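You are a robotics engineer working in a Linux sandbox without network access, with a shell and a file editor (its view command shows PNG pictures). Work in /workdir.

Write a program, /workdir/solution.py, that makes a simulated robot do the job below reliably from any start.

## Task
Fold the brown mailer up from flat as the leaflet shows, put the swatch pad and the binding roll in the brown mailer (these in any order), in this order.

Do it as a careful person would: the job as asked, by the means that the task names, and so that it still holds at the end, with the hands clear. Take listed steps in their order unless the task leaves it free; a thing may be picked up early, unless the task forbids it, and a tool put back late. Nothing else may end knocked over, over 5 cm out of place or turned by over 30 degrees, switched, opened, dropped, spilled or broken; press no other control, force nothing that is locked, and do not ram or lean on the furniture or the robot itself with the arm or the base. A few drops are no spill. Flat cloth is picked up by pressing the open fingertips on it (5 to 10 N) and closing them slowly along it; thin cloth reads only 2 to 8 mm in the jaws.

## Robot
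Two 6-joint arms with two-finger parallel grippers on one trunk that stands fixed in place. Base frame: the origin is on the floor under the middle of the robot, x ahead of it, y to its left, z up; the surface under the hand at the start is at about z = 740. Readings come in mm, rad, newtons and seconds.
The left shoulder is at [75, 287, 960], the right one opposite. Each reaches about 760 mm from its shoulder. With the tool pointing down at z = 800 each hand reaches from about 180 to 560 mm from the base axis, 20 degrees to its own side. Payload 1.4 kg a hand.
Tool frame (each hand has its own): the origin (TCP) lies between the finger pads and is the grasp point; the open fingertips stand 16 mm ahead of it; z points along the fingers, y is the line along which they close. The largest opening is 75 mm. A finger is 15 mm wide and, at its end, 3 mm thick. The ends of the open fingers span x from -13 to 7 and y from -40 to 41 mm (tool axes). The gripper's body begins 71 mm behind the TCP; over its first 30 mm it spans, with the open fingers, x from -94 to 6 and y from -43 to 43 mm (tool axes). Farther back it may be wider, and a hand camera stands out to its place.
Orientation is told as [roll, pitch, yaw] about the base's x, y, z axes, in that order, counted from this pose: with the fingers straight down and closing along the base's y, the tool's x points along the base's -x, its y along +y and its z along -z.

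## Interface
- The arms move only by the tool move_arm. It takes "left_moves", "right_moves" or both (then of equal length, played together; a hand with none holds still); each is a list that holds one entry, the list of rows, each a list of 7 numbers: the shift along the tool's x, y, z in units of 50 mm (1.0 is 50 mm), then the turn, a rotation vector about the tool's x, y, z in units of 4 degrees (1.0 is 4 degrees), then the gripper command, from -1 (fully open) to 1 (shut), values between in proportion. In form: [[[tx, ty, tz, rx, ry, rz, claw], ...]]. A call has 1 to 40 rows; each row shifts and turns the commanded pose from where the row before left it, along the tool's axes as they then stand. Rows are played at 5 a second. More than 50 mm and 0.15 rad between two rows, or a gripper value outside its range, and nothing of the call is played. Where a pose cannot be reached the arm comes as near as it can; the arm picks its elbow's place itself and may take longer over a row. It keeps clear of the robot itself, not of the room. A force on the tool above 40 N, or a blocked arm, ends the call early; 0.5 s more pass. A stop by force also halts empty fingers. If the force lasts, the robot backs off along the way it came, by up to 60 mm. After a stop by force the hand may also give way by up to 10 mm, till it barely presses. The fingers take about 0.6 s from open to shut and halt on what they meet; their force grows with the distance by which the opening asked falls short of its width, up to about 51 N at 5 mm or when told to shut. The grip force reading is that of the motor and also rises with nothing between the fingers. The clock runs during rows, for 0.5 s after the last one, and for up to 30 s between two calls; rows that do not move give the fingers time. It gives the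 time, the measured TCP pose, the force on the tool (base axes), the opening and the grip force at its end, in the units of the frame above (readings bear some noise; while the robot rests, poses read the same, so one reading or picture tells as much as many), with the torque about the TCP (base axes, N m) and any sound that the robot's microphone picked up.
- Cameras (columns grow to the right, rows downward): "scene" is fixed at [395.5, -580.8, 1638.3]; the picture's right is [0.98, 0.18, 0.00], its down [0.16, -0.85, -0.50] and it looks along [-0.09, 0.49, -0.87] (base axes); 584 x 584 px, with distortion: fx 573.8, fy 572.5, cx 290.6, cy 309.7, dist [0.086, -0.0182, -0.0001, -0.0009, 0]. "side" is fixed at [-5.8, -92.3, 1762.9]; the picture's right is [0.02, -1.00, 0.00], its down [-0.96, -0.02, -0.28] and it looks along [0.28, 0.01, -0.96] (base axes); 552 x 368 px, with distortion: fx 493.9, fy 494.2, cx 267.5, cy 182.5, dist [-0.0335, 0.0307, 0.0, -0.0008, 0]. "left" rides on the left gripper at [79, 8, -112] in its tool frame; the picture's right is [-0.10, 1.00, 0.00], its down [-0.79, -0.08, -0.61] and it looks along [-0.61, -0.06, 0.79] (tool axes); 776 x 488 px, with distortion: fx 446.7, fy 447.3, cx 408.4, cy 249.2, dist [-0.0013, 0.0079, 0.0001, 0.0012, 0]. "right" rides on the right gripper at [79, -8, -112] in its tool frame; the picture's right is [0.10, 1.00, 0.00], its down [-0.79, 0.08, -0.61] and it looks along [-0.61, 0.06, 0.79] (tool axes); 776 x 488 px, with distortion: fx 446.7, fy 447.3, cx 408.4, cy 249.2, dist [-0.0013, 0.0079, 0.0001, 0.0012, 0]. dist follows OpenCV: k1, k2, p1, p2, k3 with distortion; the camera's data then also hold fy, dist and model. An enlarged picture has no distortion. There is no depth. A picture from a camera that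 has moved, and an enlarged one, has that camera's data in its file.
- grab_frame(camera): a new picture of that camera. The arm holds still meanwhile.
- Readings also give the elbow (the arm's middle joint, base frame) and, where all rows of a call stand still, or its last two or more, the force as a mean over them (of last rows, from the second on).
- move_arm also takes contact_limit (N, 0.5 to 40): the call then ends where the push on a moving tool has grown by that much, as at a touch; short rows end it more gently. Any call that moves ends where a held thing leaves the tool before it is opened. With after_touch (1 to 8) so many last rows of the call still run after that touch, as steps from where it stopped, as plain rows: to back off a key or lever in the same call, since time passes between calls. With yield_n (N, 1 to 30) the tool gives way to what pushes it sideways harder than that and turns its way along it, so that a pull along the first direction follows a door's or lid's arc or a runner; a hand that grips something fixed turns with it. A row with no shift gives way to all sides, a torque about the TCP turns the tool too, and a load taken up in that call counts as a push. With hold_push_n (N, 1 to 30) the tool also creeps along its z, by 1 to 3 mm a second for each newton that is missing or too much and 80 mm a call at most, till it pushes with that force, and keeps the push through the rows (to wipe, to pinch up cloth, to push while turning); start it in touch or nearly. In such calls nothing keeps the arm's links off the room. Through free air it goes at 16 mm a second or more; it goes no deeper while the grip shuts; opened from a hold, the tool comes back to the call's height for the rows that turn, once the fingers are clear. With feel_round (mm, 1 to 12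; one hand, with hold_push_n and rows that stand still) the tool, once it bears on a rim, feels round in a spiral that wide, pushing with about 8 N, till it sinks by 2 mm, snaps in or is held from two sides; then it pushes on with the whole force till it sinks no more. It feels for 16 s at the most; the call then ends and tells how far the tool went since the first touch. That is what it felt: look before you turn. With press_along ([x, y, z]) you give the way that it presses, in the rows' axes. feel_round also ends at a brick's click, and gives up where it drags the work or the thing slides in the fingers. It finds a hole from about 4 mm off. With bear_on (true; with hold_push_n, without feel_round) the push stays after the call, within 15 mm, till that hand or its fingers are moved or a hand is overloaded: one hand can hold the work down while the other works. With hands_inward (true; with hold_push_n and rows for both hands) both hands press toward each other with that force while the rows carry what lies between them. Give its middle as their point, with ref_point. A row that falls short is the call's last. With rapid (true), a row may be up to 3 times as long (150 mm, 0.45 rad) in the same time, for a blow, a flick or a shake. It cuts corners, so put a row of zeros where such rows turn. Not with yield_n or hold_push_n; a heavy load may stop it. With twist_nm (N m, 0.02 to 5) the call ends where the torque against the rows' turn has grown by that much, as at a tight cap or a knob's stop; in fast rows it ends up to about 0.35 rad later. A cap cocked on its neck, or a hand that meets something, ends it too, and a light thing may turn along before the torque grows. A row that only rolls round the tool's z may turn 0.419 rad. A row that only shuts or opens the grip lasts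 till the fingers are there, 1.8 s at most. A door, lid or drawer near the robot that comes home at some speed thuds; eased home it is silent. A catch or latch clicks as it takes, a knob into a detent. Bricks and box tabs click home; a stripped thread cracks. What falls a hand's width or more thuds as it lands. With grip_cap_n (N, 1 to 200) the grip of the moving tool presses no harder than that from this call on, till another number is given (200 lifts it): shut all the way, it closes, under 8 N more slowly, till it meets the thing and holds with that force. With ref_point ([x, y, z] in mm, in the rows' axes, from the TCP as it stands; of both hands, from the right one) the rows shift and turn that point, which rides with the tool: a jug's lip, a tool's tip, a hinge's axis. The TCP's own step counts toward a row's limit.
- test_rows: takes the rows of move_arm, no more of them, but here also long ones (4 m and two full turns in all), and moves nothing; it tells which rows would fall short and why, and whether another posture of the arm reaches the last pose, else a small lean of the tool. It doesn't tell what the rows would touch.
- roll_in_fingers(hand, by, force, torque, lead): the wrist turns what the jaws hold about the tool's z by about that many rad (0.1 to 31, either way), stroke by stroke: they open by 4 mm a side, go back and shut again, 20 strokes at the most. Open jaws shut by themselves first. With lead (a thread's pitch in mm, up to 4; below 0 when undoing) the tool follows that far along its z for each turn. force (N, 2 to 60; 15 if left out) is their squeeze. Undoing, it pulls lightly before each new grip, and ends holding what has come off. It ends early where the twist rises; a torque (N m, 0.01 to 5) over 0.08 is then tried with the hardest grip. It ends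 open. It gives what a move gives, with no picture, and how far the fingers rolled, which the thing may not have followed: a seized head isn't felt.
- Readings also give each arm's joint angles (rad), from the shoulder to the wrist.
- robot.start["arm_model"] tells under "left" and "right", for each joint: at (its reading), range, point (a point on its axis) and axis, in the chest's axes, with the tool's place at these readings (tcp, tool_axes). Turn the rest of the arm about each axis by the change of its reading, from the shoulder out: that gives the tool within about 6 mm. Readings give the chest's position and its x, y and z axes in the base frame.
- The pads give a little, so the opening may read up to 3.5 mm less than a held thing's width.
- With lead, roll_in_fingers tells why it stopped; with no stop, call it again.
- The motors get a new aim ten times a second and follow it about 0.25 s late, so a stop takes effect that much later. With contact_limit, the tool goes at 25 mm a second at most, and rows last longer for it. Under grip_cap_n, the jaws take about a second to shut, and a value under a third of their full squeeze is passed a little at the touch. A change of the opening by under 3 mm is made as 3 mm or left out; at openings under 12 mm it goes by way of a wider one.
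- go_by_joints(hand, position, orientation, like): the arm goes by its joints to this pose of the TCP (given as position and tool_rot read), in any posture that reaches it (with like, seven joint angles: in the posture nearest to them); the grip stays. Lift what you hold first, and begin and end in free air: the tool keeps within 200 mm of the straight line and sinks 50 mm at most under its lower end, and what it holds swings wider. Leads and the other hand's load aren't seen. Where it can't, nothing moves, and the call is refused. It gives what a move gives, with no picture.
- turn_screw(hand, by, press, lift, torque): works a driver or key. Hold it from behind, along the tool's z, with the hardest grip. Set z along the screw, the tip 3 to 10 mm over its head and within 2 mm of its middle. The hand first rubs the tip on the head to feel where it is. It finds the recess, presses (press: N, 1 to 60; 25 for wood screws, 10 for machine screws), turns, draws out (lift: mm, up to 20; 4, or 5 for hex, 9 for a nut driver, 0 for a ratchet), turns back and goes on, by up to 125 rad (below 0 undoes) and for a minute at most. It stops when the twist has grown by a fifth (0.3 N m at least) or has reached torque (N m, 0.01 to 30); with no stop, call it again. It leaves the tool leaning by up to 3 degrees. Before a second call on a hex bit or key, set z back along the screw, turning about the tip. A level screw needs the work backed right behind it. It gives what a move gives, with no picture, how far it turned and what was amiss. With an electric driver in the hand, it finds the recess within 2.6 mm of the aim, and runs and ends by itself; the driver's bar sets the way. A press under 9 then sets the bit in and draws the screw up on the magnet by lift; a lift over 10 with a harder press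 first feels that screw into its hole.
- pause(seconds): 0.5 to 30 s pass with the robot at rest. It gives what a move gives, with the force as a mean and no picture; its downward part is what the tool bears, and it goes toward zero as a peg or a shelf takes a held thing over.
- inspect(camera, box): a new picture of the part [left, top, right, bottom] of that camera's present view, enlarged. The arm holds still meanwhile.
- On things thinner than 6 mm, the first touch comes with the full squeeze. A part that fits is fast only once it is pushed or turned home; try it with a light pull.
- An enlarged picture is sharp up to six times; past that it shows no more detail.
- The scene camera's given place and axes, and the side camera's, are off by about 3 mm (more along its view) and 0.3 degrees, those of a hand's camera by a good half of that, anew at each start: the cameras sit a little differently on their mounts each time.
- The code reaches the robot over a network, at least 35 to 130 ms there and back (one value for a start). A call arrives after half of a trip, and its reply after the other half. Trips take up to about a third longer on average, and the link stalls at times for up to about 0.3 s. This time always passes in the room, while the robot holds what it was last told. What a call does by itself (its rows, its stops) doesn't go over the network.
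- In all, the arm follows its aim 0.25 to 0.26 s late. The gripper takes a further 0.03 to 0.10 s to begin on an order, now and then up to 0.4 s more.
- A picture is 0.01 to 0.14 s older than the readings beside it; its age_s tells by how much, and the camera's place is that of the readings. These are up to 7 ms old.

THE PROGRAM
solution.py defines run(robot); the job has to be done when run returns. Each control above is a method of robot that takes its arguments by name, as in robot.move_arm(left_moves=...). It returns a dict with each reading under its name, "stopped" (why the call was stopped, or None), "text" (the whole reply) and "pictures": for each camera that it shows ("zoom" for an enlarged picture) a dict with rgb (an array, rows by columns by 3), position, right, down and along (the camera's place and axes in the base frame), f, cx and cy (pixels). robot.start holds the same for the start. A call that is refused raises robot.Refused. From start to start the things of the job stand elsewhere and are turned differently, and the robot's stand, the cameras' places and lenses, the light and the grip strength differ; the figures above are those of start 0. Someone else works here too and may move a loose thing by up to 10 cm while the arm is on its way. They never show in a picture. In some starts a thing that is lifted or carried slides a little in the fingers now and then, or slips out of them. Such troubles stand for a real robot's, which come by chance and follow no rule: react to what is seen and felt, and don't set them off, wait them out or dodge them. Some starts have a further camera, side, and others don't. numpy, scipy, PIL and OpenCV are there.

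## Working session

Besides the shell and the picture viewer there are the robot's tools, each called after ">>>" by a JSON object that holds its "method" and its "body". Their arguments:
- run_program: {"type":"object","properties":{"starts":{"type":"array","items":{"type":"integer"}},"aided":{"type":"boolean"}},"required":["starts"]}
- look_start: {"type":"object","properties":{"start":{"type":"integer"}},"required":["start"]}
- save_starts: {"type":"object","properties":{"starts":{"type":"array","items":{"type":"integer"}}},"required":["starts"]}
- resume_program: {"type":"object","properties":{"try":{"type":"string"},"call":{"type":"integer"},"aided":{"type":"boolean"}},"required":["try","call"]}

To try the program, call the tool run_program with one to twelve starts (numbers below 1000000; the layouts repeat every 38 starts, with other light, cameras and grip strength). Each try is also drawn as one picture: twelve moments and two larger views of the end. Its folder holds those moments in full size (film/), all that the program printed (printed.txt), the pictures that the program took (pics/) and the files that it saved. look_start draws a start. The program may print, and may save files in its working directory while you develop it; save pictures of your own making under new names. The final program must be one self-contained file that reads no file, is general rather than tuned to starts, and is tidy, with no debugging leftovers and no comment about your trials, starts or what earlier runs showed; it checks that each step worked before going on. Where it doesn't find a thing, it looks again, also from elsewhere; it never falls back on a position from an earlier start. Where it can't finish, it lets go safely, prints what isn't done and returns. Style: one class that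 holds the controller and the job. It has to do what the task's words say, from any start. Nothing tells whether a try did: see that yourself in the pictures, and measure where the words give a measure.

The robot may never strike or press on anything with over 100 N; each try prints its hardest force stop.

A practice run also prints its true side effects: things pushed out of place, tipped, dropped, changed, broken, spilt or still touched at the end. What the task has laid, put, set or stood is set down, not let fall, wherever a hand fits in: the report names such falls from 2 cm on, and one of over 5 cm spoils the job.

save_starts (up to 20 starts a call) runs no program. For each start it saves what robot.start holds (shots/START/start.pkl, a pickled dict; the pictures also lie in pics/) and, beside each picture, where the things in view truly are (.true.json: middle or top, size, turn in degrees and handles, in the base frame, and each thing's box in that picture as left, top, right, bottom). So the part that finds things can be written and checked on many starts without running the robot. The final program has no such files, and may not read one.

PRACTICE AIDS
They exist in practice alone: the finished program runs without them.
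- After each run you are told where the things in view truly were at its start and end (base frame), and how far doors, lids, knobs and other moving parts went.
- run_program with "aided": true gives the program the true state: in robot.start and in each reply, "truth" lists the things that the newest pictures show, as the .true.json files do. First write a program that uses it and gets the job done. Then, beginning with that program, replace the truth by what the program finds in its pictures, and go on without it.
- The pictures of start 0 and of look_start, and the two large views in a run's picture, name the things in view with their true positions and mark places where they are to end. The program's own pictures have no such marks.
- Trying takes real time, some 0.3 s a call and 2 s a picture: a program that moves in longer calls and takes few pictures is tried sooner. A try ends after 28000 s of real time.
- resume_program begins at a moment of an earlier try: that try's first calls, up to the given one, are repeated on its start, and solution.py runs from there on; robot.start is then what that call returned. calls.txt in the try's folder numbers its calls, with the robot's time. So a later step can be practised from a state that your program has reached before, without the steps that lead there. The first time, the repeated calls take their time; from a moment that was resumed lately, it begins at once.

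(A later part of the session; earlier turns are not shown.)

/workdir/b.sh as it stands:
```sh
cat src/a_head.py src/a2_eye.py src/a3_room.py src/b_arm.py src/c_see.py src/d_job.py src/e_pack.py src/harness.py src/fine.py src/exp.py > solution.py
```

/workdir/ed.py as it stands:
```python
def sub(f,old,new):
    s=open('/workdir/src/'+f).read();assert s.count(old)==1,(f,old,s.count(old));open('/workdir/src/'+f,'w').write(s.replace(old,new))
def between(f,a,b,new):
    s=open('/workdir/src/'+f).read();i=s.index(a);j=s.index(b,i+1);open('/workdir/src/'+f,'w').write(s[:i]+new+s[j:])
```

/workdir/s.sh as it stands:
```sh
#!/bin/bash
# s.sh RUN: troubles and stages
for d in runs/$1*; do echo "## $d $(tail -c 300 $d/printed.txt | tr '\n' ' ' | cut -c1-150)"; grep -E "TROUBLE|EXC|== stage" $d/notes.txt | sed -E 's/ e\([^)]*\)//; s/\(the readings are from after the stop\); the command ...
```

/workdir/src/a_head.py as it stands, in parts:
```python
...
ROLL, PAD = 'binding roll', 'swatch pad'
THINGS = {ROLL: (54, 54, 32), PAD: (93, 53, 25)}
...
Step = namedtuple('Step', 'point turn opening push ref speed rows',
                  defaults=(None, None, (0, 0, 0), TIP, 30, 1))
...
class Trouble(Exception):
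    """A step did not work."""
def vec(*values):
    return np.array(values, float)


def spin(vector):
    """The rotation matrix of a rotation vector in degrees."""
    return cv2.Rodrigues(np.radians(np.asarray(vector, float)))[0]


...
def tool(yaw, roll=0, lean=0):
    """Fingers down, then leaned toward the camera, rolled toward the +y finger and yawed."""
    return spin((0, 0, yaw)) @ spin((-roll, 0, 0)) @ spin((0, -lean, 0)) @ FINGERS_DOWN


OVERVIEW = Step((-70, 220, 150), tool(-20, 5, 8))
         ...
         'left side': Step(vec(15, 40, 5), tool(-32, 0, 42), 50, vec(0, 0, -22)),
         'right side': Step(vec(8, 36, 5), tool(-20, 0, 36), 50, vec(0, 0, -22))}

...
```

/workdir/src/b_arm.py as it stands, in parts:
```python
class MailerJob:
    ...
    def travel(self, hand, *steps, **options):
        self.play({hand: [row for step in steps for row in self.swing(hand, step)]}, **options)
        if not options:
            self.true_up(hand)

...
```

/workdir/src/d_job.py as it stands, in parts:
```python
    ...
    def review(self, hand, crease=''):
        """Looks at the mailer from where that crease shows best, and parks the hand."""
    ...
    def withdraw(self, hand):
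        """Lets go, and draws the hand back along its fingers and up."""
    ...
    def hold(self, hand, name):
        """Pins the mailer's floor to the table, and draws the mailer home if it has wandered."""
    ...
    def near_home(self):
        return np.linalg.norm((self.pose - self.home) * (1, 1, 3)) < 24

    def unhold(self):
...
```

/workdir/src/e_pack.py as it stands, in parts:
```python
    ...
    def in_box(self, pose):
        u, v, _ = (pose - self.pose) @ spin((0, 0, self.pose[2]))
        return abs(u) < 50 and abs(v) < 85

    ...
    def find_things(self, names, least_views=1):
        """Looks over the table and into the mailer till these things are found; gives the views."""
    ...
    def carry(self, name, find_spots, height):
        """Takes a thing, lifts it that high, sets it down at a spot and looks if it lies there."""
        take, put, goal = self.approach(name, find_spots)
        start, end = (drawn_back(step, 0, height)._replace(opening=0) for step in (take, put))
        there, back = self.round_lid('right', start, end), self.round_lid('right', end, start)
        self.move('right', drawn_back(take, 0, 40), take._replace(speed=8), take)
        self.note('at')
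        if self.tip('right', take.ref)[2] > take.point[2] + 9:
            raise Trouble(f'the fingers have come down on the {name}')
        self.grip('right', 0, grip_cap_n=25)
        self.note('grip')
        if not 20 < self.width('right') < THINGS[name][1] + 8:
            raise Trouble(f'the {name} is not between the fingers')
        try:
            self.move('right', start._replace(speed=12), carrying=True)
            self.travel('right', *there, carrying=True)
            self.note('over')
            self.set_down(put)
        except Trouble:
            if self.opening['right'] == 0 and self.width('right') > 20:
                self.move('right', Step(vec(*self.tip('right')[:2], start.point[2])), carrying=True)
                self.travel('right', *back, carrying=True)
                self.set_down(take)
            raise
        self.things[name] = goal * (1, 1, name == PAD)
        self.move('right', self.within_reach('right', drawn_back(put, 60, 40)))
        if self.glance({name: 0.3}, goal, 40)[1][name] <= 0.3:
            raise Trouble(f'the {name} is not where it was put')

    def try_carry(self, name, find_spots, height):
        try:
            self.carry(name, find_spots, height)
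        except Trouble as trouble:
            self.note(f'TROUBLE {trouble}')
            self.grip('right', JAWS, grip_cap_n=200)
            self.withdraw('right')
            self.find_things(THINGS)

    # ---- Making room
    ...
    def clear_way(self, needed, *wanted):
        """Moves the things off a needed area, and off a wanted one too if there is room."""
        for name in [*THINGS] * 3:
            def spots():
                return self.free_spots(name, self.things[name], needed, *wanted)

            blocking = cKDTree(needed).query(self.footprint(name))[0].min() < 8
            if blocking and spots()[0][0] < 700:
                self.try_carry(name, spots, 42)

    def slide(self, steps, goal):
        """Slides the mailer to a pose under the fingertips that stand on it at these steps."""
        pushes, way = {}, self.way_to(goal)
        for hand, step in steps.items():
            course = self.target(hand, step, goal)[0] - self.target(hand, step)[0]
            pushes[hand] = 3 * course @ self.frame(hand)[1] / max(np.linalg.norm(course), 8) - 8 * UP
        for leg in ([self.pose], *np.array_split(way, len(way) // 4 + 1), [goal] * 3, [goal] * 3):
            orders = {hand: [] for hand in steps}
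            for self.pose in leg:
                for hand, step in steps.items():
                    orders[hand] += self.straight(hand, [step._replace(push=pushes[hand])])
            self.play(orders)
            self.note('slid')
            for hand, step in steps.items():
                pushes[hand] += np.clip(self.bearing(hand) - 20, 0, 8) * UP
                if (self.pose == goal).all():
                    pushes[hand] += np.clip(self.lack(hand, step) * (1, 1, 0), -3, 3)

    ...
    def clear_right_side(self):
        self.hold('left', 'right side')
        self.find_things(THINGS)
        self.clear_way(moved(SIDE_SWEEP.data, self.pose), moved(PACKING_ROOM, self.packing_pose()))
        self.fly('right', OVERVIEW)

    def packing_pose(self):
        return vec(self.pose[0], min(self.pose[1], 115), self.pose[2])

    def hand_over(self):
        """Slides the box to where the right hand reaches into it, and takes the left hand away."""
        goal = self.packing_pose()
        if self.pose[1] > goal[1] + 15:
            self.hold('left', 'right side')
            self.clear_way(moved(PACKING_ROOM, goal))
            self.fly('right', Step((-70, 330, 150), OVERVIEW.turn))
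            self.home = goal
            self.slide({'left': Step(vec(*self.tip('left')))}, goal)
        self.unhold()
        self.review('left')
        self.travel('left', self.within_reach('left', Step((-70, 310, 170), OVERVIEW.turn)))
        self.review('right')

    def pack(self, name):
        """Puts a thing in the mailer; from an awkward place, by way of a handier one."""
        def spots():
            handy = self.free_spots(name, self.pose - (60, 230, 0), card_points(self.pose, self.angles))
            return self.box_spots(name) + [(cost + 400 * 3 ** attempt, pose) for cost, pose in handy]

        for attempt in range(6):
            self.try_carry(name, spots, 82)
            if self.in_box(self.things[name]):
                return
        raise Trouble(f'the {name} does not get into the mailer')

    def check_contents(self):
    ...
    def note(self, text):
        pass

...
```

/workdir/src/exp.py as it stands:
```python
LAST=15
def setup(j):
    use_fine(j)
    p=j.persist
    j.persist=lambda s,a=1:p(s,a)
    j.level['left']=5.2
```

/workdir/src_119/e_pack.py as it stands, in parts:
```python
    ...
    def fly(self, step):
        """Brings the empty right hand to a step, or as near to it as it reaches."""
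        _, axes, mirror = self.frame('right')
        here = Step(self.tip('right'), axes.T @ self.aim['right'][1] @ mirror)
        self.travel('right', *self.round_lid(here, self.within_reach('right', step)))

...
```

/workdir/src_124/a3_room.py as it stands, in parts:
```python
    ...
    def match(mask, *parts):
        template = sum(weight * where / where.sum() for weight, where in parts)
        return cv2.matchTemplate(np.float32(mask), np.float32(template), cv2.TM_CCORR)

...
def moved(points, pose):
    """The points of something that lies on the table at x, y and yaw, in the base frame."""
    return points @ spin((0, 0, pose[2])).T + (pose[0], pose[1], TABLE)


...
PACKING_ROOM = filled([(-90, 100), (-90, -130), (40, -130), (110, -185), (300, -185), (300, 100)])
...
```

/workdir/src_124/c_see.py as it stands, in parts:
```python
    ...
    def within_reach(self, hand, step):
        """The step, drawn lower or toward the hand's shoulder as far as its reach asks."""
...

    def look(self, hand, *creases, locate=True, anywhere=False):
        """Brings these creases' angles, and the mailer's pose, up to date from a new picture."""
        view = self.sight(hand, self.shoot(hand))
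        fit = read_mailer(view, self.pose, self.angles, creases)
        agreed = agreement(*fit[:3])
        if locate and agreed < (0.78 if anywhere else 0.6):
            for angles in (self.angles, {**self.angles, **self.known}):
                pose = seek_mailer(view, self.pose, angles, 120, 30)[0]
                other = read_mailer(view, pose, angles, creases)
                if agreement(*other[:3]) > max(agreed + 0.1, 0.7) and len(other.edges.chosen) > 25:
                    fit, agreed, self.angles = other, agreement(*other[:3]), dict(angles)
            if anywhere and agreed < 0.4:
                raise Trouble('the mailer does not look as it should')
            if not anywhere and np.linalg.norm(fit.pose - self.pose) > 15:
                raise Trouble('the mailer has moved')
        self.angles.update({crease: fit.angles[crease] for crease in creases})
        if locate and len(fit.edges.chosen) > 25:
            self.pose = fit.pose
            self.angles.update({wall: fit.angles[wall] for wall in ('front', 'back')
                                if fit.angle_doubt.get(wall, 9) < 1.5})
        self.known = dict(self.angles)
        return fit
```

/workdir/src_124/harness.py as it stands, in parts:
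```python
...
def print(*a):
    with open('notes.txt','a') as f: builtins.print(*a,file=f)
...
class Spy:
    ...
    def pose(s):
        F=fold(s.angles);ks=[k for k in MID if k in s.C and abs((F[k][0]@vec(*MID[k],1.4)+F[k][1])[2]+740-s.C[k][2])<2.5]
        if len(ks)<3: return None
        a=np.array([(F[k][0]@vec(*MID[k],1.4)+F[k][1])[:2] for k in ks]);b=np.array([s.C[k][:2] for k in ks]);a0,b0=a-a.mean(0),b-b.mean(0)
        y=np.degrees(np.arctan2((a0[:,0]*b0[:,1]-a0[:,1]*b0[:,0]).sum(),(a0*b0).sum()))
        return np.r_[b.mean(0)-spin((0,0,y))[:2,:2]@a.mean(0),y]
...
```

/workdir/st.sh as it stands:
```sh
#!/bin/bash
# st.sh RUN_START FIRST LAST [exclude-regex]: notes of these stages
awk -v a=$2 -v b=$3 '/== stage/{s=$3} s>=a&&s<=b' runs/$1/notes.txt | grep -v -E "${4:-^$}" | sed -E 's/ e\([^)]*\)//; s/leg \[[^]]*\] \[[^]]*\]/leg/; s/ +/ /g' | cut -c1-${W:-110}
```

```bash
cd /workdir && cat > t120.py <<'E'
import glob,re,sys
import numpy as np
for d in sorted(glob.glob('runs/1[0-3]*'))+sorted(glob.glob('runs/09*')):
    try: L=open(d+'/notes.txt').read().split('\n')
    except: continue
    if any('resumed' in l for l in L[:3]): continue
    prev=np.zeros(3);st=0;pl=''
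    for l in L:
        m=re.match(r'== stage (\d+)',l)
        if m: st=int(m.group(1))
        if not l.startswith('['): continue
        m=re.search(r'M\[([^]]*)\]',l)
        cur=np.array([float(x) for x in m.group(1).split()]) if m else np.zeros(3)
        if np.linalg.norm(cur[:2])>35 and np.linalg.norm((cur-prev)[:2])>35 and 'slid' not in l and st>1:
            print(d[5:],st,pl[:40],'->',l[:50],prev,cur)
        prev=cur;pl=l
E
python3 t120.py | cut -c1-190; ls runs | grep -E '^1[12]' | tr '\n' ' '
```

```text
120_start20 3 [281] look35 n153 a0.77 : l(-47,236,150) -> [296] TROUBLE a move ended early (right hand out o [0. 0. 0.] [-76. -31.   1.]
120_start20 3 [303] look36 n109 a0.97 : r(1,188,145) e -> [318] TROUBLE a move ended early (right hand out o [0. 0. 0.] [-76. -31.   1.]
120_start20 3 [326] look37 n146 a0.94 : l(12,253,150)  -> [342] TROUBLE a move ended early (right hand out o [0. 0. 0.] [-76. -31.   2.]
120_start20 3 [350] look38 n104 a0.97 : r(4,186,142) e -> [365] TROUBLE a move ended early (right hand out o [0. 0. 0.] [-76. -32.   2.]
120_start31 7 [712] look53 n121 a0.79 : r(-73,216,149) -> [724] TROUBLE a move ended early (stopped in row 4 [0. 0. 0.] [-54.  16.   4.]
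124_start7 23 [1592] grip: r(-143,-11,6) e(0,-1,0) F(0 -> [1598] over: r(-2,31,91) e(-3,-1,0) F(-3,2,0) g24/ [-3.  4. -3.] [30. 89. -4.]
110_start7 111_start7 112_start7 113_start7 114_start0 114_start11 114_start20 114_start31 115_start0 115_start11 115_start20 115_start31 116_start0 117_start20 118_start0 119_start20 120_start0 120_start11 120_start20 120_start28 120_start31 120_start5 121_start28 122_start28 123_start0 123_start11 123_start13 123_start20 123_start22 123_start28 123_start31 123_start5 124_start0 124_start1 124_start16 124_start20 124_start22 124_start28 124_start5 124_start7 125_start7 126_start7 127_start1 128_start1 129_start1 
```

```bash
cd /workdir && cp -r src src_132 && cat > e1.py <<'E'
from ed import *
sub('a_head.py',"""         'right side': Step(vec(8, 36, 5), tool(-20, 0, 36), 50, vec(0, 0, -22))}""",
"""         'right side': Step(vec(8, 36, 5), tool(-20, 0, 36), 50, vec(0, 0, -22)),
         'packing': Step(vec(8, -36, 5), tool(-20, 0, 36), 50, vec(0, 0, -22))}""")
sub('c_see.py',"""            self.pose = fit.pose
""","""            self.settle(fit.pose)
""")
sub('c_see.py',"""    def look(self, hand,""","""    def settle(self, pose):
        \"\"\"Takes this as the mailer's pose; what lies in it has moved along.\"\"\"
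        turn = spin((0, 0, pose[2] - self.pose[2]))
        self.things.update({name: pose + turn @ (spot - self.pose)
                            for name, spot in self.things.items() if self.in_box(spot)})
        self.pose = pose

    def look(self, hand,""")
sub('e_pack.py',"""            for self.pose in leg:
                for hand""","""            for pose in leg:
                self.settle(pose)
                for hand""")
sub('e_pack.py',"""            self.note('over')
""","""            self.note('over')
            if self.in_box(goal):
                self.look('right')
""")
sub('e_pack.py',"""            self.withdraw('right')
            self.find_things(THINGS)
""","""            self.withdraw('right')
            self.find_things([name])
""")
sub('e_pack.py',"""            if blocking and spots()[0][0] < 700:""","""            if blocking and not self.in_box(self.things[name]) and spots()[0][0] < 700:""")
between('e_pack.py',"    def packing_pose(self):","    def pack(self, name):",'''    def packing_pose(self):
        return np.minimum(self.pose, (432, 115, 90))

    def hand_over(self):
        """Slides the box to where the right hand reaches into it, and takes the left hand away."""
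        self.home = self.packing_pose()
        if not self.near_home():
            self.clear_way(moved(PACKING_ROOM, self.home))
            self.fly('right', Step((-70, 330, 150), OVERVIEW.turn))
            self.hold('left', 'packing' if self.in_box(self.things[ROLL]) else 'right side')
        self.unhold()
        self.review('left')
        self.travel('left', self.within_reach('left', Step((-70, 310, 170), OVERVIEW.turn)))
        self.review('right')

''')
sub('e_pack.py',"""                return
        raise Trouble(f'the {name} does not get into the mailer')""","""                return
            self.fly('right', OVERVIEW)
            self.review('right')
            self.hand_over()
        raise Trouble(f'the {name} does not get into the mailer')""")
E
python3 e1.py; cat ed.py; printf 'LAST=30\ndef setup(j):\n    pass\n' > src/exp.py; sh b.sh; cat src/a3_room.py; python3 smoke.py 124_7 22 | tail -1;  python3 smoke.py 124_7 23 | tail -1; python3 smoke.py 124_0 21 | tail -1
```

```text
def sub(f,old,new):
    s=open('/workdir/src/'+f).read();assert s.count(old)==1,(f,old,s.count(old));open('/workdir/src/'+f,'w').write(s.replace(old,new))
def between(f,a,b,new):
    s=open('/workdir/src/'+f).read();i=s.index(a);j=s.index(b,i+1);open('/workdir/src/'+f,'w').write(s[:i]+new+s[j:])
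def cells(xs, ys, z):
    return np.stack(np.broadcast_arrays(xs[:, None], ys, z), -1)


def seek_thing(view, name, centre, far):
    """The pose of the thing that best matches a view within that far, and how well (0 to 1)."""
    ticks = np.arange(-far - 60, far + 61, 2.0)
    plane = cells(centre[0] + ticks, centre[1] + ticks, TABLE + THINGS[name][2])
    colour = sample(view.colour, project(view, plane))
    (red, green, blue), chroma = cv2.split(colour), chroma_of(colour)
    white = np.clip((green - 115) / 40, 0, 1) * (chroma < 0.1) * ((chroma > -0.1) | (green > 190))
    navy = (blue > 1.3 * green) & (green < 125) & (green < 1.3 * red)
    offsets = cells(*[np.arange(-60, 61, 2.0)] * 2, 0)

    def match(mask, *parts):
        template = sum(weight * where / where.sum() for weight, where in parts)
        return cv2.matchTemplate(np.float32(mask), np.float32(template), cv2.TM_CCORR)

    def roll_scores(_):
        radius = np.linalg.norm(offsets, axis=-1)
        return match((red > 1.5 * green) & (red > 1.3 * blue), (-0.3, radius < 11),
                     (1, (radius > 15) & (radius < 27)), (-0.5, (radius > 28) & (radius < 34)))

    def pad_scores(yaw):
        along, across, _ = np.moveaxis(abs(offsets @ spin((0, 0, yaw))), -1, 0)
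        beyond = np.maximum(along - 46.5, across - 26.5)
        band = (beyond < 0) & (along < 17)
        ends = match(white, (1, (beyond < 0) & (along > 18)), (-0.3, band),
                     (-0.6, (beyond > 1) & (beyond < 7)))
        return ends * np.minimum(match(navy, (4, band)), 1)

    yaws = np.arange(0, 180, 4 if far < 150 else 10) if name == PAD else [0]
    scores = np.array(list(map(pad_scores if name == PAD else roll_scores, yaws)))
    best, row, column = np.unravel_index(scores.argmax(), scores.shape)
    return vec(*plane[row + 30, column + 30, :2], yaws[best]), scores.max()


def filled(corners):
    """Points spread over a convex polygon and along its rim."""
    corners, grid = np.array(corners, float), lattice((330, 10), (330, 10))
    rim = [np.linspace(a, b, int(np.linalg.norm(b - a) / 8) + 1, endpoint=False)
           for a, b in zip(corners, np.roll(corners, -1, 0))]
    return np.pad(np.vstack([grid[inside(corners, grid)], *rim]), ((0, 0), (0, 1)))


def moved(points, pose):
    """The points of something that lies on the table at x, y and yaw, in the base frame."""
    return points @ spin((0, 0, pose[2])).T + (pose[0], pose[1], TABLE)


def piled(points, heights):
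    return np.vstack([points + height * UP for height in heights])


def nearness(area, pose, points, margin):
    """How far each point comes inside this margin round an area of the mailer's frame."""
    local = (points - (pose[0], pose[1], TABLE)) @ spin((0, 0, pose[2]))
    return np.maximum(margin - area.query(local, distance_upper_bound=margin)[0], 0)


@lru_cache
def hand_balls(opening):
    """Balls that enclose a hand: their centres in the tool's frame, and their radii."""
    finger = ((0, -3, 12, 6), (-3, -2.5, -6, 9), (-19, -2.5, -6, 9), (-7, 1, -29, 13),
              (-36, 1, -29, 13), (-12, 5, -56, 18), (-40, 5, -56, 18), (-68, 5, -56, 18))
    balls = np.array([(x, s * (opening / 2 + y), z, r) for x, y, z, r in finger for s in (1, -1)]
                     + [(x, y, -85, 22) for x in (-75, -18) for y in (-22, 22)]
                     + [(-44, 0, -135, 32), (-44, 0, -180, 40), (86, 0, -124, 24)])
    return balls[:, :3], balls[:, 3]


HAND_HULL = np.vstack([np.linspace((x, s * y, z), (far_x, s * far_y, far_z), 6) for s in (1, -1)
                       for x, y, z, far_x, far_y, far_z in ((7, 43, 16, 8, 68, -68),
                                                            (-13, 43, 16, -94, 68, -68),
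                                                            (104, 20, -112, 100, 20, -135))])
PANEL_POINTS = [filled(panel.corners) for panel in PANELS.values()]
FOOTPRINTS = {ROLL: filled([27 * spin((0, 0, angle))[0, :2] for angle in range(0, 360, 30)]),
              PAD: filled([(46.5, 26.5), (46.5, -26.5), (-46.5, -26.5), (-46.5, 26.5)])}

# Areas of the mailer's frame: the flat blank, where the hands sweep no higher than the things
# before and while the right side is raised, where they come near anything taller, where the
# finished box goes, and the corners of what has to lie on the table.
BLANK = cKDTree(np.vstack(PANEL_POINTS))
LOW_SWEEP = cKDTree(np.vstack([BLANK.data, filled([(-30, 100), (-30, -240), (-66, -240), (-135, -165),
                                                   (-170, -100), (-170, 100)])]))
SIDE_SWEEP = cKDTree(filled([(66, -100), (62, -230), (25, -290), (-50, -290), (-66, -230),
                             (-66, -100)]))
HIGH_SWEEP = cKDTree(filled([(58, 180), (58, -180), (38, -312), (-130, -318), (-190, -250),
                             (-190, 250), (-130, 318), (38, 312)]))
PACKING_ROOM = filled([(-90, 100), (-90, -130), (40, -130), (110, -185), (300, -185), (300, 100)])
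FOOTING = np.array([(u, v, 0) for u, v in ((-64, 103), (-64, -103), (0, 235), (0, -235), (200, 0))])


def chest_gap(place, turn):
    """How far a hand could still move toward the robot; the chest's upper edge is bevelled."""
    x, _, z = (place + HAND_HULL @ turn.T).T
    return (x - CHEST_FRONT + 4 * np.maximum(z - CHEST_TOP, 0)).min()


def card_points(pose, angles):
    return np.vstack([points @ turn.T + shift
                      for points, turn, shift in zip(PANEL_POINTS, *placed(pose, angles))])


def map_table(views, known):
    """The table's edges, the spots where something unknown stands, and these with a margin."""
    def solid(mask):
        mask = cv2.morphologyEx(np.uint8(mask), cv2.MORPH_OPEN, np.ones((3, 3)))
        _, parts, sizes, _ = cv2.connectedComponentsWithStats(mask)
        return (mask > 0) & (sizes[parts, cv2.CC_STAT_AREA] > 50)

    spots = cells(np.arange(60, 860, 5.0), np.arange(-560, 640, 5.0), TABLE)
    seen = bare = 0
    for view in views:
        near = np.linalg.norm(spots - view.position, axis=-1) < 2.6 * (view.position[2] - TABLE)
        colour = sample(view.colour, project(view, spots))
        bluest = np.percentile(np.append(chroma_of(view.colour)[view.table > 0], 0), 25)
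        table = (sample(view.table, project(view, spots)) > 0.5) & (chroma_of(colour) < 0.55 * bluest)
        seen += near & (table | (colour[..., 1] > 75))
        bare += near & table
    covered = cKDTree(known).query(spots, distance_upper_bound=15)[0] < 15
    sure = solid((bare > 1) & (bare > 0.6 * seen))
    _, parts = cv2.connectedComponents(np.uint8(sure | covered))
    edges = ConvexHull(spots[sure & np.isin(parts, parts[covered])][:, :2]).equations
    open_edges = edges[(edges[:, 0] < 0.15) & (edges[:, 1] > -0.15)]
    taken = solid((bare < 0.3 * seen) & ~covered & (inset(open_edges, spots) > 12))
    return edges, spots[taken], spots[cv2.dilate(np.uint8(taken), np.ones((5, 5))) > 0]


def inset(edges, points):
    """How far points lie inside the table's edges."""
    return -(points[..., :2] @ edges[:, :2].T + edges[:, 2]).max(-1)


resume 124_start7 [['937', '1528.0'], ['938', '1528.1']]
resume 124_start7 [['957', '1557.5'], ['958', '1557.5']]
resume 124_start0 [['636', '1135.4'], ['637', '1135.5']]
```

>>> {"method": "resume_program", "body": {"try": "124_start7", "call": 605, "aided": true}}

```text
start 7: the program ran to its end; ended at 1373 s after 204 calls; force stops 0; side effects: none; picture: runs/133_start7/film.png
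truly, at the start (base frame, mm): brown mailer middle [434.0, 243.0, 741.0], turned -45.0 degrees; swatch pad middle [412.0, -35.0, 752.0], turned -41.0 degrees; brown mailer inside top [437.0, 246.0, 743.0], turned -45.0 degrees; binding roll middle [292.0, -22.0, 756.0], turned -62.0 degrees; brown mailer left front ear middle [278.0, 268.0, 741.0], turned to -0.0 degrees (shut 90.0, open 0.0); brown mailer front wall middle [369.0, 177.0, 741.0], turned to 0.0 degrees (shut 90.0, open 0.0); brown mailer left outer wall middle [340.0, 336.0, 741.0], turned to 0.0 degrees (shut 90.0, open 0.0); brown mailer left wall top middle [317.0, 359.0, 741.0], turned to 0.0 degrees (shut 90.0, open 0.0); brown mailer left inner wall middle [294.0, 381.0, 741.0], turned to 0.0 degrees (shut 90.0, open 0.0); tray middle [389.0, -235.0, 767.0], turned -90.0 degrees; brown mailer left back ear middle [408.0, 398.0, 741.0], turned to 0.0 degrees (shut 90.0, open 0.0); brown mailer back wall middle [500.0, 309.0, 741.0], turned to -0.0 degrees (shut 90.0, open 0.0); cloth middle [380.0, -579.0, 741.0], its own corners [[245.0, -392.0, 741.0], [246.0, -752.0, 742.0], [506.0, -761.0, 741.0], [506.0, -401.0, 741.0]], 100% lying open; brown mailer right front ear middle [461.0, 87.0, 741.0], turned to -0.0 degrees (shut 90.0, open 0.0); green tag middle [555.0, -420.0, 780.0], turned -90.0 degrees; brown mailer right outer wall middle [528.0, 149.0, 741.0], turned to 0.0 degrees (shut 90.0, open 0.0)
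truly, at the end (base frame, mm): brown mailer middle [437.0, 150.0, 741.0], turned -73.0 degrees; swatch pad middle [443.0, 118.0, 755.0], turned 17.0 degrees; brown mailer inside top [441.0, 151.0, 743.0], turned -73.0 degrees; binding roll middle [425.0, 192.0, 759.0], turned -74.0 degrees; brown mailer right lid wing middle [532.0, 59.0, 864.0], turned to 0.1 degrees (shut 90.0, open 0.0); brown mailer right wall top middle [466.0, 54.0, 800.0], turned to 90.1 degrees (shut 90.0, open 0.0); brown mailer right outer wall middle [467.0, 50.0, 771.0], turned to 89.5 degrees (shut 90.0, open 0.0); brown mailer right inner wall middle [465.0, 57.0, 771.0], turned to 89.2 degrees (shut 90.0, open 0.0); brown mailer right back ear middle [500.0, 64.0, 769.0], turned to 89.6 degrees (shut 90.0, open 0.0); brown mailer lid middle [499.0, 168.0, 862.0], turned to -0.1 degrees (shut 90.0, open 0.0); brown mailer front wall middle [376.0, 131.0, 770.0], turned to 89.3 degrees (shut 90.0, open 0.0); brown mailer tuck flap middle [499.0, 168.0, 950.0], turned to 1.1 degrees (shut 90.0, open 0.0); tray middle [389.0, -235.0, 767.0], turned -90.0 degrees; brown mailer back wall middle [499.0, 168.0, 771.0], turned to 89.7 degrees (shut 90.0, open 0.0); brown mailer left lid wing middle [466.0, 277.0, 864.0], turned to 1.6 degrees (shut 90.0, open 0.0); leaflet middle [699.0, -124.0, 873.0], turned -90.0 degrees
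truly, parts that move: brown mailer left front ear turns from 90 (shut) to 0 (open) degrees: -0 at the start, -0 to 89.6 on the way, 89.6 at the end; brown mailer front wall turns from 90 (shut) to 0 (open) degrees: 0 at the start, 0 to 89.3 on the way, 89.3 at the end; brown mailer left outer wall turns from 90 (shut) to 0 (open) degrees: 0 at the start, 0 to 89.6 on the way, 89.6 at the end; brown mailer left wall top turns from 90 (shut) to 0 (open) degrees: 0 at the start, 0 to 80.9 on the way, 80.9 at the end; brown mailer left inner wall turns from 90 (shut) to 0 (open) degrees: 0 at the start, 0 to 98.7 on the way, 98.3 at the end; brown mailer left back ear turns from 90 (shut) to 0 (open) degrees: 0 at the start, 0 to 89.6 on the way, 89.6 at the end; brown mailer back wall turns from 90 (shut) to 0 (open) degrees: -0 at the start, -0 to 89.7 on the way, 89.7 at the end; brown mailer right front ear turns from 90 (shut) to 0 (open) degrees: -0 at the start, -0 to 90.4 on the way, 89.6 at the end
```

```bash
cd /workdir; ./s.sh 133; W=130 ./st.sh 133_start7 20 24 | head -80
```

```text
## runs/133_start7 
  last stage 25 at 1373.0
== stage 20 at 1199.6
[1201] look9 n157 a0.88 : r(-72,220,149) F(1,-1,0) g75/0 
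[1207] 160,50: r(-6,166,50) F(-3,2,1) g12/0 Ro=30 Rt=45 
[1208] 128,56: r(-4,130,60) F(-3,3,3) g12/0 Ro=63 Rt=58 Ri=7 
[1210] 108,59: r(-4,110,65) F(-4,3,2) g13/1 Rfe=89 Ro=83 Rt=62 
[1211] 103,59: r(-5,98,64) F(-3,7,6) g12/0 Ro=90 Rt=73 Rbe=90 
[1212] 100,56: r(-4,96,60) F(-1,6,14) g12/0 Rt=100 Ri=10 
[1213] 98,54: r(-5,95,59) F(-1,3,23) g12/0 Ri=16 
[1218] held: r(-5,95,59) F(-1,2,22) g12/0 
[1219] 108,62: r(-5,111,64) F(0,0,2) g13/0 Ro=78 Rt=80 Ri=7 
[1220] 103,62: r(-7,95,67) F(1,5,4) g13/0 Ro=90 Rt=69 
[1221] 110,76: r(-7,118,75) F(1,-1,-3) g12/0 Ro=68 Rt=64 
[1224] 175,85: r(-7,182,84) F(2,-2,-1) g12/0 Ro=51 Rt=58 
[1227] 150,66: r(-7,171,43) F(1,0,2) g66/0 
[1229] 122,74: r(-7,143,52) F(0,0,-1) g63/0 Ro=57 
[1230] 104,77: r(-7,121,60) F(-2,2,0) g57/0 Ro=69 Rt=60 
[1232] 86,76: r(-7,99,64) F(0,1,0) g50/0 Ro=78 Rt=65 
[1233] 68,70: r(-7,85,61) F(-2,4,1) g44/1 Rfe=90 Ro=90 Rt=69 
[1234] 67,59: r(-8,84,52) F(-3,2,2) g44/0 Rt=88 Ri=8 
[1236] 69,43: r(-8,86,42) F(-4,5,5) g36/1 Rt=100 Ri=22 
[1237] 73,30: r(-6,88,34) F(-5,4,4) g32/2 Ri=40 
[1238] 85,23: r(-5,94,31) F(-1,-3,6) g22/4 Ri=59 
[1242] pinch: r(-5,92,32) F(0,2,11) g18/42 Rt=86 Ri=78 
[1250] pinch: r(-8,97,14) F(2,-1,4) g8/51 Rt=73 Ri=107 
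[1254] regrip: r(-8,97,12) F(-1,0,1) g9/30 Rt=80 Ri=100 
[1267] press14: r(-2,98,66) F(-1,0,18) g0/40 front=89 Rt=85 Ri=95 
[1268] press22: r(-3,98,63) F(-1,0,25) g0/40 Rt=90 Ri=90 
[1273] look10 n158 a0.99 : r(-70,221,147) F(1,-1,0) g0/40 
== stage 21 at 1273.3
[1275] true: r(-70,332,146) F(0,0,-1) g0/40 
[1287] slid: l(10,34,12) F(0,3,10) g50/0 
[1288] slid: l(11,34,13) F(-2,6,12) g50/0 back=90 M[10 13 2] 
[1289] slid: l(12,34,14) F(0,6,11) g50/0 M[15 20 3] 
[1291] slid: l(12,33,13) F(0,5,11) g50/0 M[14 19 3] 
[1292] slid: l(12,33,14) F(0,4,9) g50/0 M[14 18 3] 
[1293] hold: l(15,32,15) F(-4,4,20) g50/1 M[14 18 3] 
[1294] hold: l(14,31,15) F(-4,4,23) g50/0 M[14 18 3] 
[1299] look11 n226 a0.95 : l(-74,202,151) F(1,-1,0) g50/0 M[ 0 -3 0] 
[1303] look12 n206 a0.97 : r(-68,215,150) F(-3,1,0) g0/40 M[0 3 0] 
== stage 22 at 1302.8
[1303] plan 207 [36, (60, 0, 21), array([426.8, 173.6, 44.5])]: r(-68,215,150) F(-3,1,0) g0/40 M[0 3 0] 
 saw13 roll [294 -31 0] 0.86 err[ 2 -2 0] z756
[1311] at: r(-180,120,11) F(0,0,1) g75/0 M[0 3 0] 
[1313] grip: r(-179,120,10) F(-1,1,0) g53/24 M[0 3 0] 
[1319] over: r(2,-45,95) F(-3,4,0) g53/24 M[0 3 0] 
[1319] look14 n49 a0.84 : r(2,-43,95) F(-3,4,0) g53/24 
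[1328] down -1: r(2,-46,13) F(-2,3,7) g53/25 
 saw15 roll [435 186 0] 0.82 err[5 5 0] z759
== stage 23 at 1332.5
[1332] plan 53 [29, (0, 0, 21), array([444.5, 103.7, 14. ])]: r(-31,-26,100) F(3,-3,0) g65/0 
 saw16 pad [290 65 88] 0.86 err[ 4 -3 -1] z752
[1343] at: r(-162,28,8) F(1,-1,2) g74/0 
[1345] grip: r(-162,28,7) F(1,0,1) g52/25 
[1352] over: r(0,31,93) F(-5,4,0) g52/25 
[1352] look17 n83 a0.91 : r(0,32,93) F(-5,4,0) g52/25 
[1361] down -0: r(-1,33,9) F(0,-1,7) g52/24 
 saw18 pad [448 106 16] 0.69 err[3 0 1] z755
== stage 24 at 1365.3
 saw19 roll [431 178 0] 0.47 err[ 1 -2 0] z759
 saw19 pad [445 104 16] 0.85 err[ 0 -1 1] z755
```

>>> {"method": "run_program", "body": {"starts": [2,3,4,8,10,12,14,16,21,26], "aided": true}}

```text
start 2: the program ran to its end; ended at 1282 s after 716 calls; force stops 1, the hardest at 45 N; side effects: none; picture: runs/134_start2/film.png
truly, at the start (base frame, mm): brown mailer middle [390.0, 191.0, 741.0], turned -112.0 degrees; swatch pad middle [408.0, -158.0, 752.0], turned 127.0 degrees; brown mailer inside top [394.0, 190.0, 743.0], turned -112.0 degrees; binding roll middle [303.0, -205.0, 756.0], turned 27.0 degrees; tray middle [389.0, -385.0, 767.0], turned -90.0 degrees; brown mailer front wall middle [304.0, 227.0, 741.0], turned to 0.0 degrees (shut 90.0, open 0.0); brown mailer right front ear middle [257.0, 107.0, 741.0], turned to -0.0 degrees (shut 90.0, open 0.0); brown mailer right outer wall middle [340.0, 69.0, 741.0], turned to 0.0 degrees (shut 90.0, open 0.0); brown mailer right wall top middle [328.0, 39.0, 741.0], turned to 0.0 degrees (shut 90.0, open 0.0); brown mailer right inner wall middle [315.0, 9.0, 741.0], turned to 0.0 degrees (shut 90.0, open 0.0); brown mailer left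 front ear middle [354.0, 345.0, 741.0], turned to -0.0 degrees (shut 90.0, open 0.0); brown mailer back wall middle [476.0, 156.0, 741.0], turned to -0.0 degrees (shut 90.0, open 0.0); brown mailer right back ear middle [426.0, 38.0, 741.0], turned to 0.0 degrees (shut 90.0, open 0.0); brown mailer left outer wall middle [441.0, 314.0, 741.0], turned to -0.0 degrees (shut 90.0, open 0.0); green tag middle [555.0, -570.0, 780.0], turned -90.0 degrees; brown mailer left wall top middle [453.0, 344.0, 741.0], turned to 0.0 degrees (shut 90.0, open 0.0)
truly, at the end (base frame, mm): brown mailer middle [412.0, 124.0, 741.0], turned -86.0 degrees; swatch pad middle [407.0, 87.0, 755.0], turned -176.0 degrees; brown mailer inside top [416.0, 124.0, 743.0], turned -86.0 degrees; binding roll middle [403.0, 167.0, 759.0], turned 19.0 degrees; brown mailer right lid wing middle [487.0, 16.0, 864.0], turned to 0.1 degrees (shut 90.0, open 0.0); brown mailer right wall top middle [419.0, 24.0, 799.0], turned to 92.8 degrees (shut 90.0, open 0.0); brown mailer right outer wall middle [420.0, 21.0, 771.0], turned to 89.5 degrees (shut 90.0, open 0.0); brown mailer right front ear middle [384.0, 21.0, 770.0], turned to 89.6 degrees (shut 90.0, open 0.0); brown mailer right inner wall middle [419.0, 28.0, 771.0], turned to 86.5 degrees (shut 90.0, open 0.0); brown mailer right back ear middle [455.0, 27.0, 770.0], turned to 89.6 degrees (shut 90.0, open 0.0); brown mailer tuck flap middle [482.0, 129.0, 950.0], turned to -0.3 degrees (shut 90.0, open 0.0); brown mailer lid middle [479.0, 129.0, 862.0], turned to -1.4 degrees (shut 90.0, open 0.0); brown mailer front wall middle [348.0, 119.0, 770.0], turned to 89.4 degrees (shut 90.0, open 0.0); brown mailer left lid wing middle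 [469.0, 242.0, 864.0], turned to 2.6 degrees (shut 90.0, open 0.0); brown mailer back wall middle [476.0, 129.0, 771.0], turned to 89.4 degrees (shut 90.0, open 0.0); brown mailer left wall top middle [405.0, 224.0, 800.0], turned to 80.9 degrees (shut 90.0, open 0.0)
truly, parts that move: brown mailer front wall turns from 90 (shut) to 0 (open) degrees: 0 at the start, 0 to 146.6 on the way, 89.4 at the end; brown mailer right front ear turns from 90 (shut) to 0 (open) degrees: -0 at the start, -27.9 to 150.4 on the way, 89.6 at the end; brown mailer right outer wall turns from 90 (shut) to 0 (open) degrees: 0 at the start, 0 to 90.7 on the way, 89.5 at the end; brown mailer right wall top turns from 90 (shut) to 0 (open) degrees: 0 at the start, 0 to 99.8 on the way, 92.8 at the end; brown mailer right inner wall turns from 90 (shut) to 0 (open) degrees: 0 at the start, -0.4 to 106.7 on the way, 86.5 at the end; brown mailer left front ear turns from 90 (shut) to 0 (open) degrees: -0 at the start, -27.9 to 155.8 on the way, 89.6 at the end; brown mailer back wall turns from 90 (shut) to 0 (open) degrees: -0 at the start, -0 to 150.6 on the way, 89.4 at the end; brown mailer right back ear turns from 90 (shut) to 0 (open) degrees: 0 at the start, -44.1 to 150.8 on the way, 89.6 at the end

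start 3: the program ran to its end; ended at 1370 s after 823 calls; force stops 1, the hardest at 42 N; side effects: none; picture: runs/134_start3/film.png
truly, at the start (base frame, mm): brown mailer middle [420.0, 154.0, 741.0], turned -78.0 degrees; swatch pad middle [478.0, -136.0, 752.0], turned 47.0 degrees; brown mailer inside top [423.0, 155.0, 743.0], turned -78.0 degrees; binding roll middle [319.0, -153.0, 756.0], turned -172.0 degrees; brown mailer front wall middle [329.0, 134.0, 741.0], turned to 0.0 degrees (shut 90.0, open 0.0); brown mailer left front ear middle [303.0, 260.0, 741.0], turned to -0.0 degrees (shut 90.0, open 0.0); brown mailer left outer wall middle [392.0, 283.0, 741.0], turned to 0.0 degrees (shut 90.0, open 0.0); brown mailer left wall top middle [385.0, 315.0, 741.0], turned to 0.0 degrees (shut 90.0, open 0.0); brown mailer left inner wall middle [378.0, 346.0, 741.0], turned to 0.0 degrees (shut 90.0, open 0.0); brown mailer back wall middle [511.0, 174.0, 741.0], turned to -0.0 degrees (shut 90.0, open 0.0); brown mailer left back ear middle [482.0, 299.0, 741.0], turned to 0.0 degrees (shut 90.0, open 0.0); brown mailer right front ear middle [357.0, 9.0, 741.0], turned to -0.0 degrees (shut 90.0, open 0.0); tray middle [439.0, -335.0, 767.0], turned -90.0 degrees; brown mailer right outer wall middle [447.0, 24.0, 741.0], turned to 0.0 degrees (shut 90.0, open 0.0); brown mailer right wall top middle [454.0, -7.0, 741.0], turned to 0.0 degrees (shut 90.0, open 0.0); brown mailer right back ear middle [536.0, 48.0, 741.0], turned to 0.0 degrees (shut 90.0, open 0.0)
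truly, at the end (base frame, mm): brown mailer middle [434.0, 111.0, 741.0], turned -80.0 degrees; swatch pad middle [439.0, 70.0, 755.0], turned 10.0 degrees; brown mailer inside top [438.0, 112.0, 743.0], turned -80.0 degrees; binding roll middle [427.0, 156.0, 759.0], turned -85.0 degrees; brown mailer right lid wing middle [518.0, 11.0, 864.0], turned to 0.1 degrees (shut 90.0, open 0.0); brown mailer right wall top middle [452.0, 13.0, 799.0], turned to 92.6 degrees (shut 90.0, open 0.0); brown mailer right outer wall middle [452.0, 9.0, 771.0], turned to 89.5 degrees (shut 90.0, open 0.0); brown mailer right front ear middle [416.0, 6.0, 770.0], turned to 89.6 degrees (shut 90.0, open 0.0); brown mailer right inner wall middle [451.0, 16.0, 771.0], turned to 86.7 degrees (shut 90.0, open 0.0); brown mailer right back ear middle [487.0, 19.0, 769.0], turned to 89.6 degrees (shut 90.0, open 0.0); brown mailer tuck flap middle [500.0, 123.0, 950.0], turned to -0.3 degrees (shut 90.0, open 0.0); brown mailer lid middle [498.0, 123.0, 862.0], turned to -0.4 degrees (shut 90.0, open 0.0); brown mailer front wall middle [371.0, 100.0, 770.0], turned to 89.2 degrees (shut 90.0, open 0.0); brown mailer left lid wing middle [477.0, 234.0, 864.0], turned to 4.5 degrees (shut 90.0, open 0.0); brown mailer back wall middle [497.0, 123.0, 771.0], turned to 89.5 degrees (shut 90.0, open 0.0); brown mailer left wall top middle [417.0, 210.0, 800.0], turned to 80.4 degrees (shut 90.0, open 0.0)
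truly, parts that move: brown mailer front wall turns from 90 (shut) to 0 (open) degrees: 0 at the start, -0.5 to 145.7 on the way, 89.2 at the end; brown mailer left front ear turns from 90 (shut) to 0 (open) degrees: -0 at the start, -26.3 to 158.6 on the way, 89.6 at the end; brown mailer left outer wall turns from 90 (shut) to 0 (open) degrees: 0 at the start, -0.1 to 90.8 on the way, 89.6 at the end; brown mailer left wall top turns from 90 (shut) to 0 (open) degrees: 0 at the start, 0 to 99 on the way, 80.4 at the end; brown mailer left inner wall turns from 90 (shut) to 0 (open) degrees: 0 at the start, -0.1 to 112.2 on the way, 98.8 at the end; brown mailer back wall turns from 90 (shut) to 0 (open) degrees: -0 at the start, -0.1 to 152.9 on the way, 89.5 at the end; brown mailer left back ear turns from 90 (shut) to 0 (open) degrees: 0 at the start, -52.3 to 155.5 on the way, 89.6 at the end; brown mailer right front ear turns from 90 (shut) to 0 (open) degrees: -0 at the start, -26.3 to 154.3 on the way, 89.6 at the end

start 4: the program ran to its end; ended at 1327 s after 734 calls; force stops 0; side effects: none; picture: runs/134_start4/film.png
truly, at the start (base frame, mm): brown mailer middle [436.0, 159.0, 741.0], turned -85.0 degrees; swatch pad middle [369.0, -126.0, 752.0], turned 169.0 degrees; brown mailer inside top [440.0, 160.0, 743.0], turned -85.0 degrees; binding roll middle [261.0, -79.0, 756.0], turned 38.0 degrees; tray middle [389.0, -335.0, 767.0], turned -90.0 degrees; brown mailer left inner wall middle [418.0, 355.0, 741.0], turned to 0.0 degrees (shut 90.0, open 0.0); brown mailer left front ear middle [333.0, 278.0, 741.0], turned to -0.0 degrees (shut 90.0, open 0.0); green tag middle [555.0, -520.0, 780.0], turned -90.0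 degrees; brown mailer left wall top middle [421.0, 323.0, 741.0], turned to 0.0 degrees (shut 90.0, open 0.0); cloth middle [380.0, -679.0, 741.0], its own corners [[245.0, -492.0, 741.0], [246.0, -852.0, 742.0], [506.0, -861.0, 741.0], [505.0, -501.0, 741.0]], 100% lying open; brown mailer left outer wall middle [424.0, 291.0, 741.0], turned to 0.0 degrees (shut 90.0, open 0.0); red tag middle [615.0, -520.0, 780.0], turned -90.0 degrees; brown mailer left back ear middle [515.0, 296.0, 741.0], turned to 0.0 degrees (shut 90.0, open 0.0); brown mailer front wall middle [344.0, 150.0, 741.0], turned to 0.0 degrees (shut 90.0, open 0.0)
truly, at the end (base frame, mm): brown mailer middle [443.0, 126.0, 741.0], turned -77.0 degrees; swatch pad middle [450.0, 95.0, 755.0], turned -165.0 degrees; brown mailer inside top [447.0, 127.0, 743.0], turned -77.0 degrees; binding roll middle [434.0, 168.0, 759.0], turned 6.0 degrees; brown mailer right lid wing middle [533.0, 31.0, 864.0], turned to 0.0 degrees (shut 90.0, open 0.0); brown mailer right wall top middle [466.0, 29.0, 799.0], turned to 92.7 degrees (shut 90.0, open 0.0); brown mailer right front ear middle [432.0, 20.0, 770.0], turned to 89.6 degrees (shut 90.0, open 0.0); brown mailer right outer wall middle [467.0, 25.0, 771.0], turned to 89.5 degrees (shut 90.0, open 0.0); brown mailer right inner wall middle [465.0, 32.0, 771.0], turned to 86.6 degrees (shut 90.0, open 0.0); brown mailer right back ear middle [501.0, 37.0, 770.0], turned to 89.6 degrees (shut 90.0, open 0.0); brown mailer lid middle [507.0, 141.0, 862.0], turned to -0.1 degrees (shut 90.0, open 0.0); brown mailer tuck flap middle [508.0, 141.0, 950.0], turned to -0.0 degrees (shut 90.0, open 0.0); brown mailer front wall middle [381.0, 111.0,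 770.0], turned to 89.4 degrees (shut 90.0, open 0.0); brown mailer back wall middle [506.0, 141.0, 771.0], turned to 89.5 degrees (shut 90.0, open 0.0); brown mailer left lid wing middle [479.0, 251.0, 864.0], turned to 3.5 degrees (shut 90.0, open 0.0); brown mailer left wall top middle [420.0, 224.0, 799.0], turned to 92.5 degrees (shut 90.0, open 0.0)
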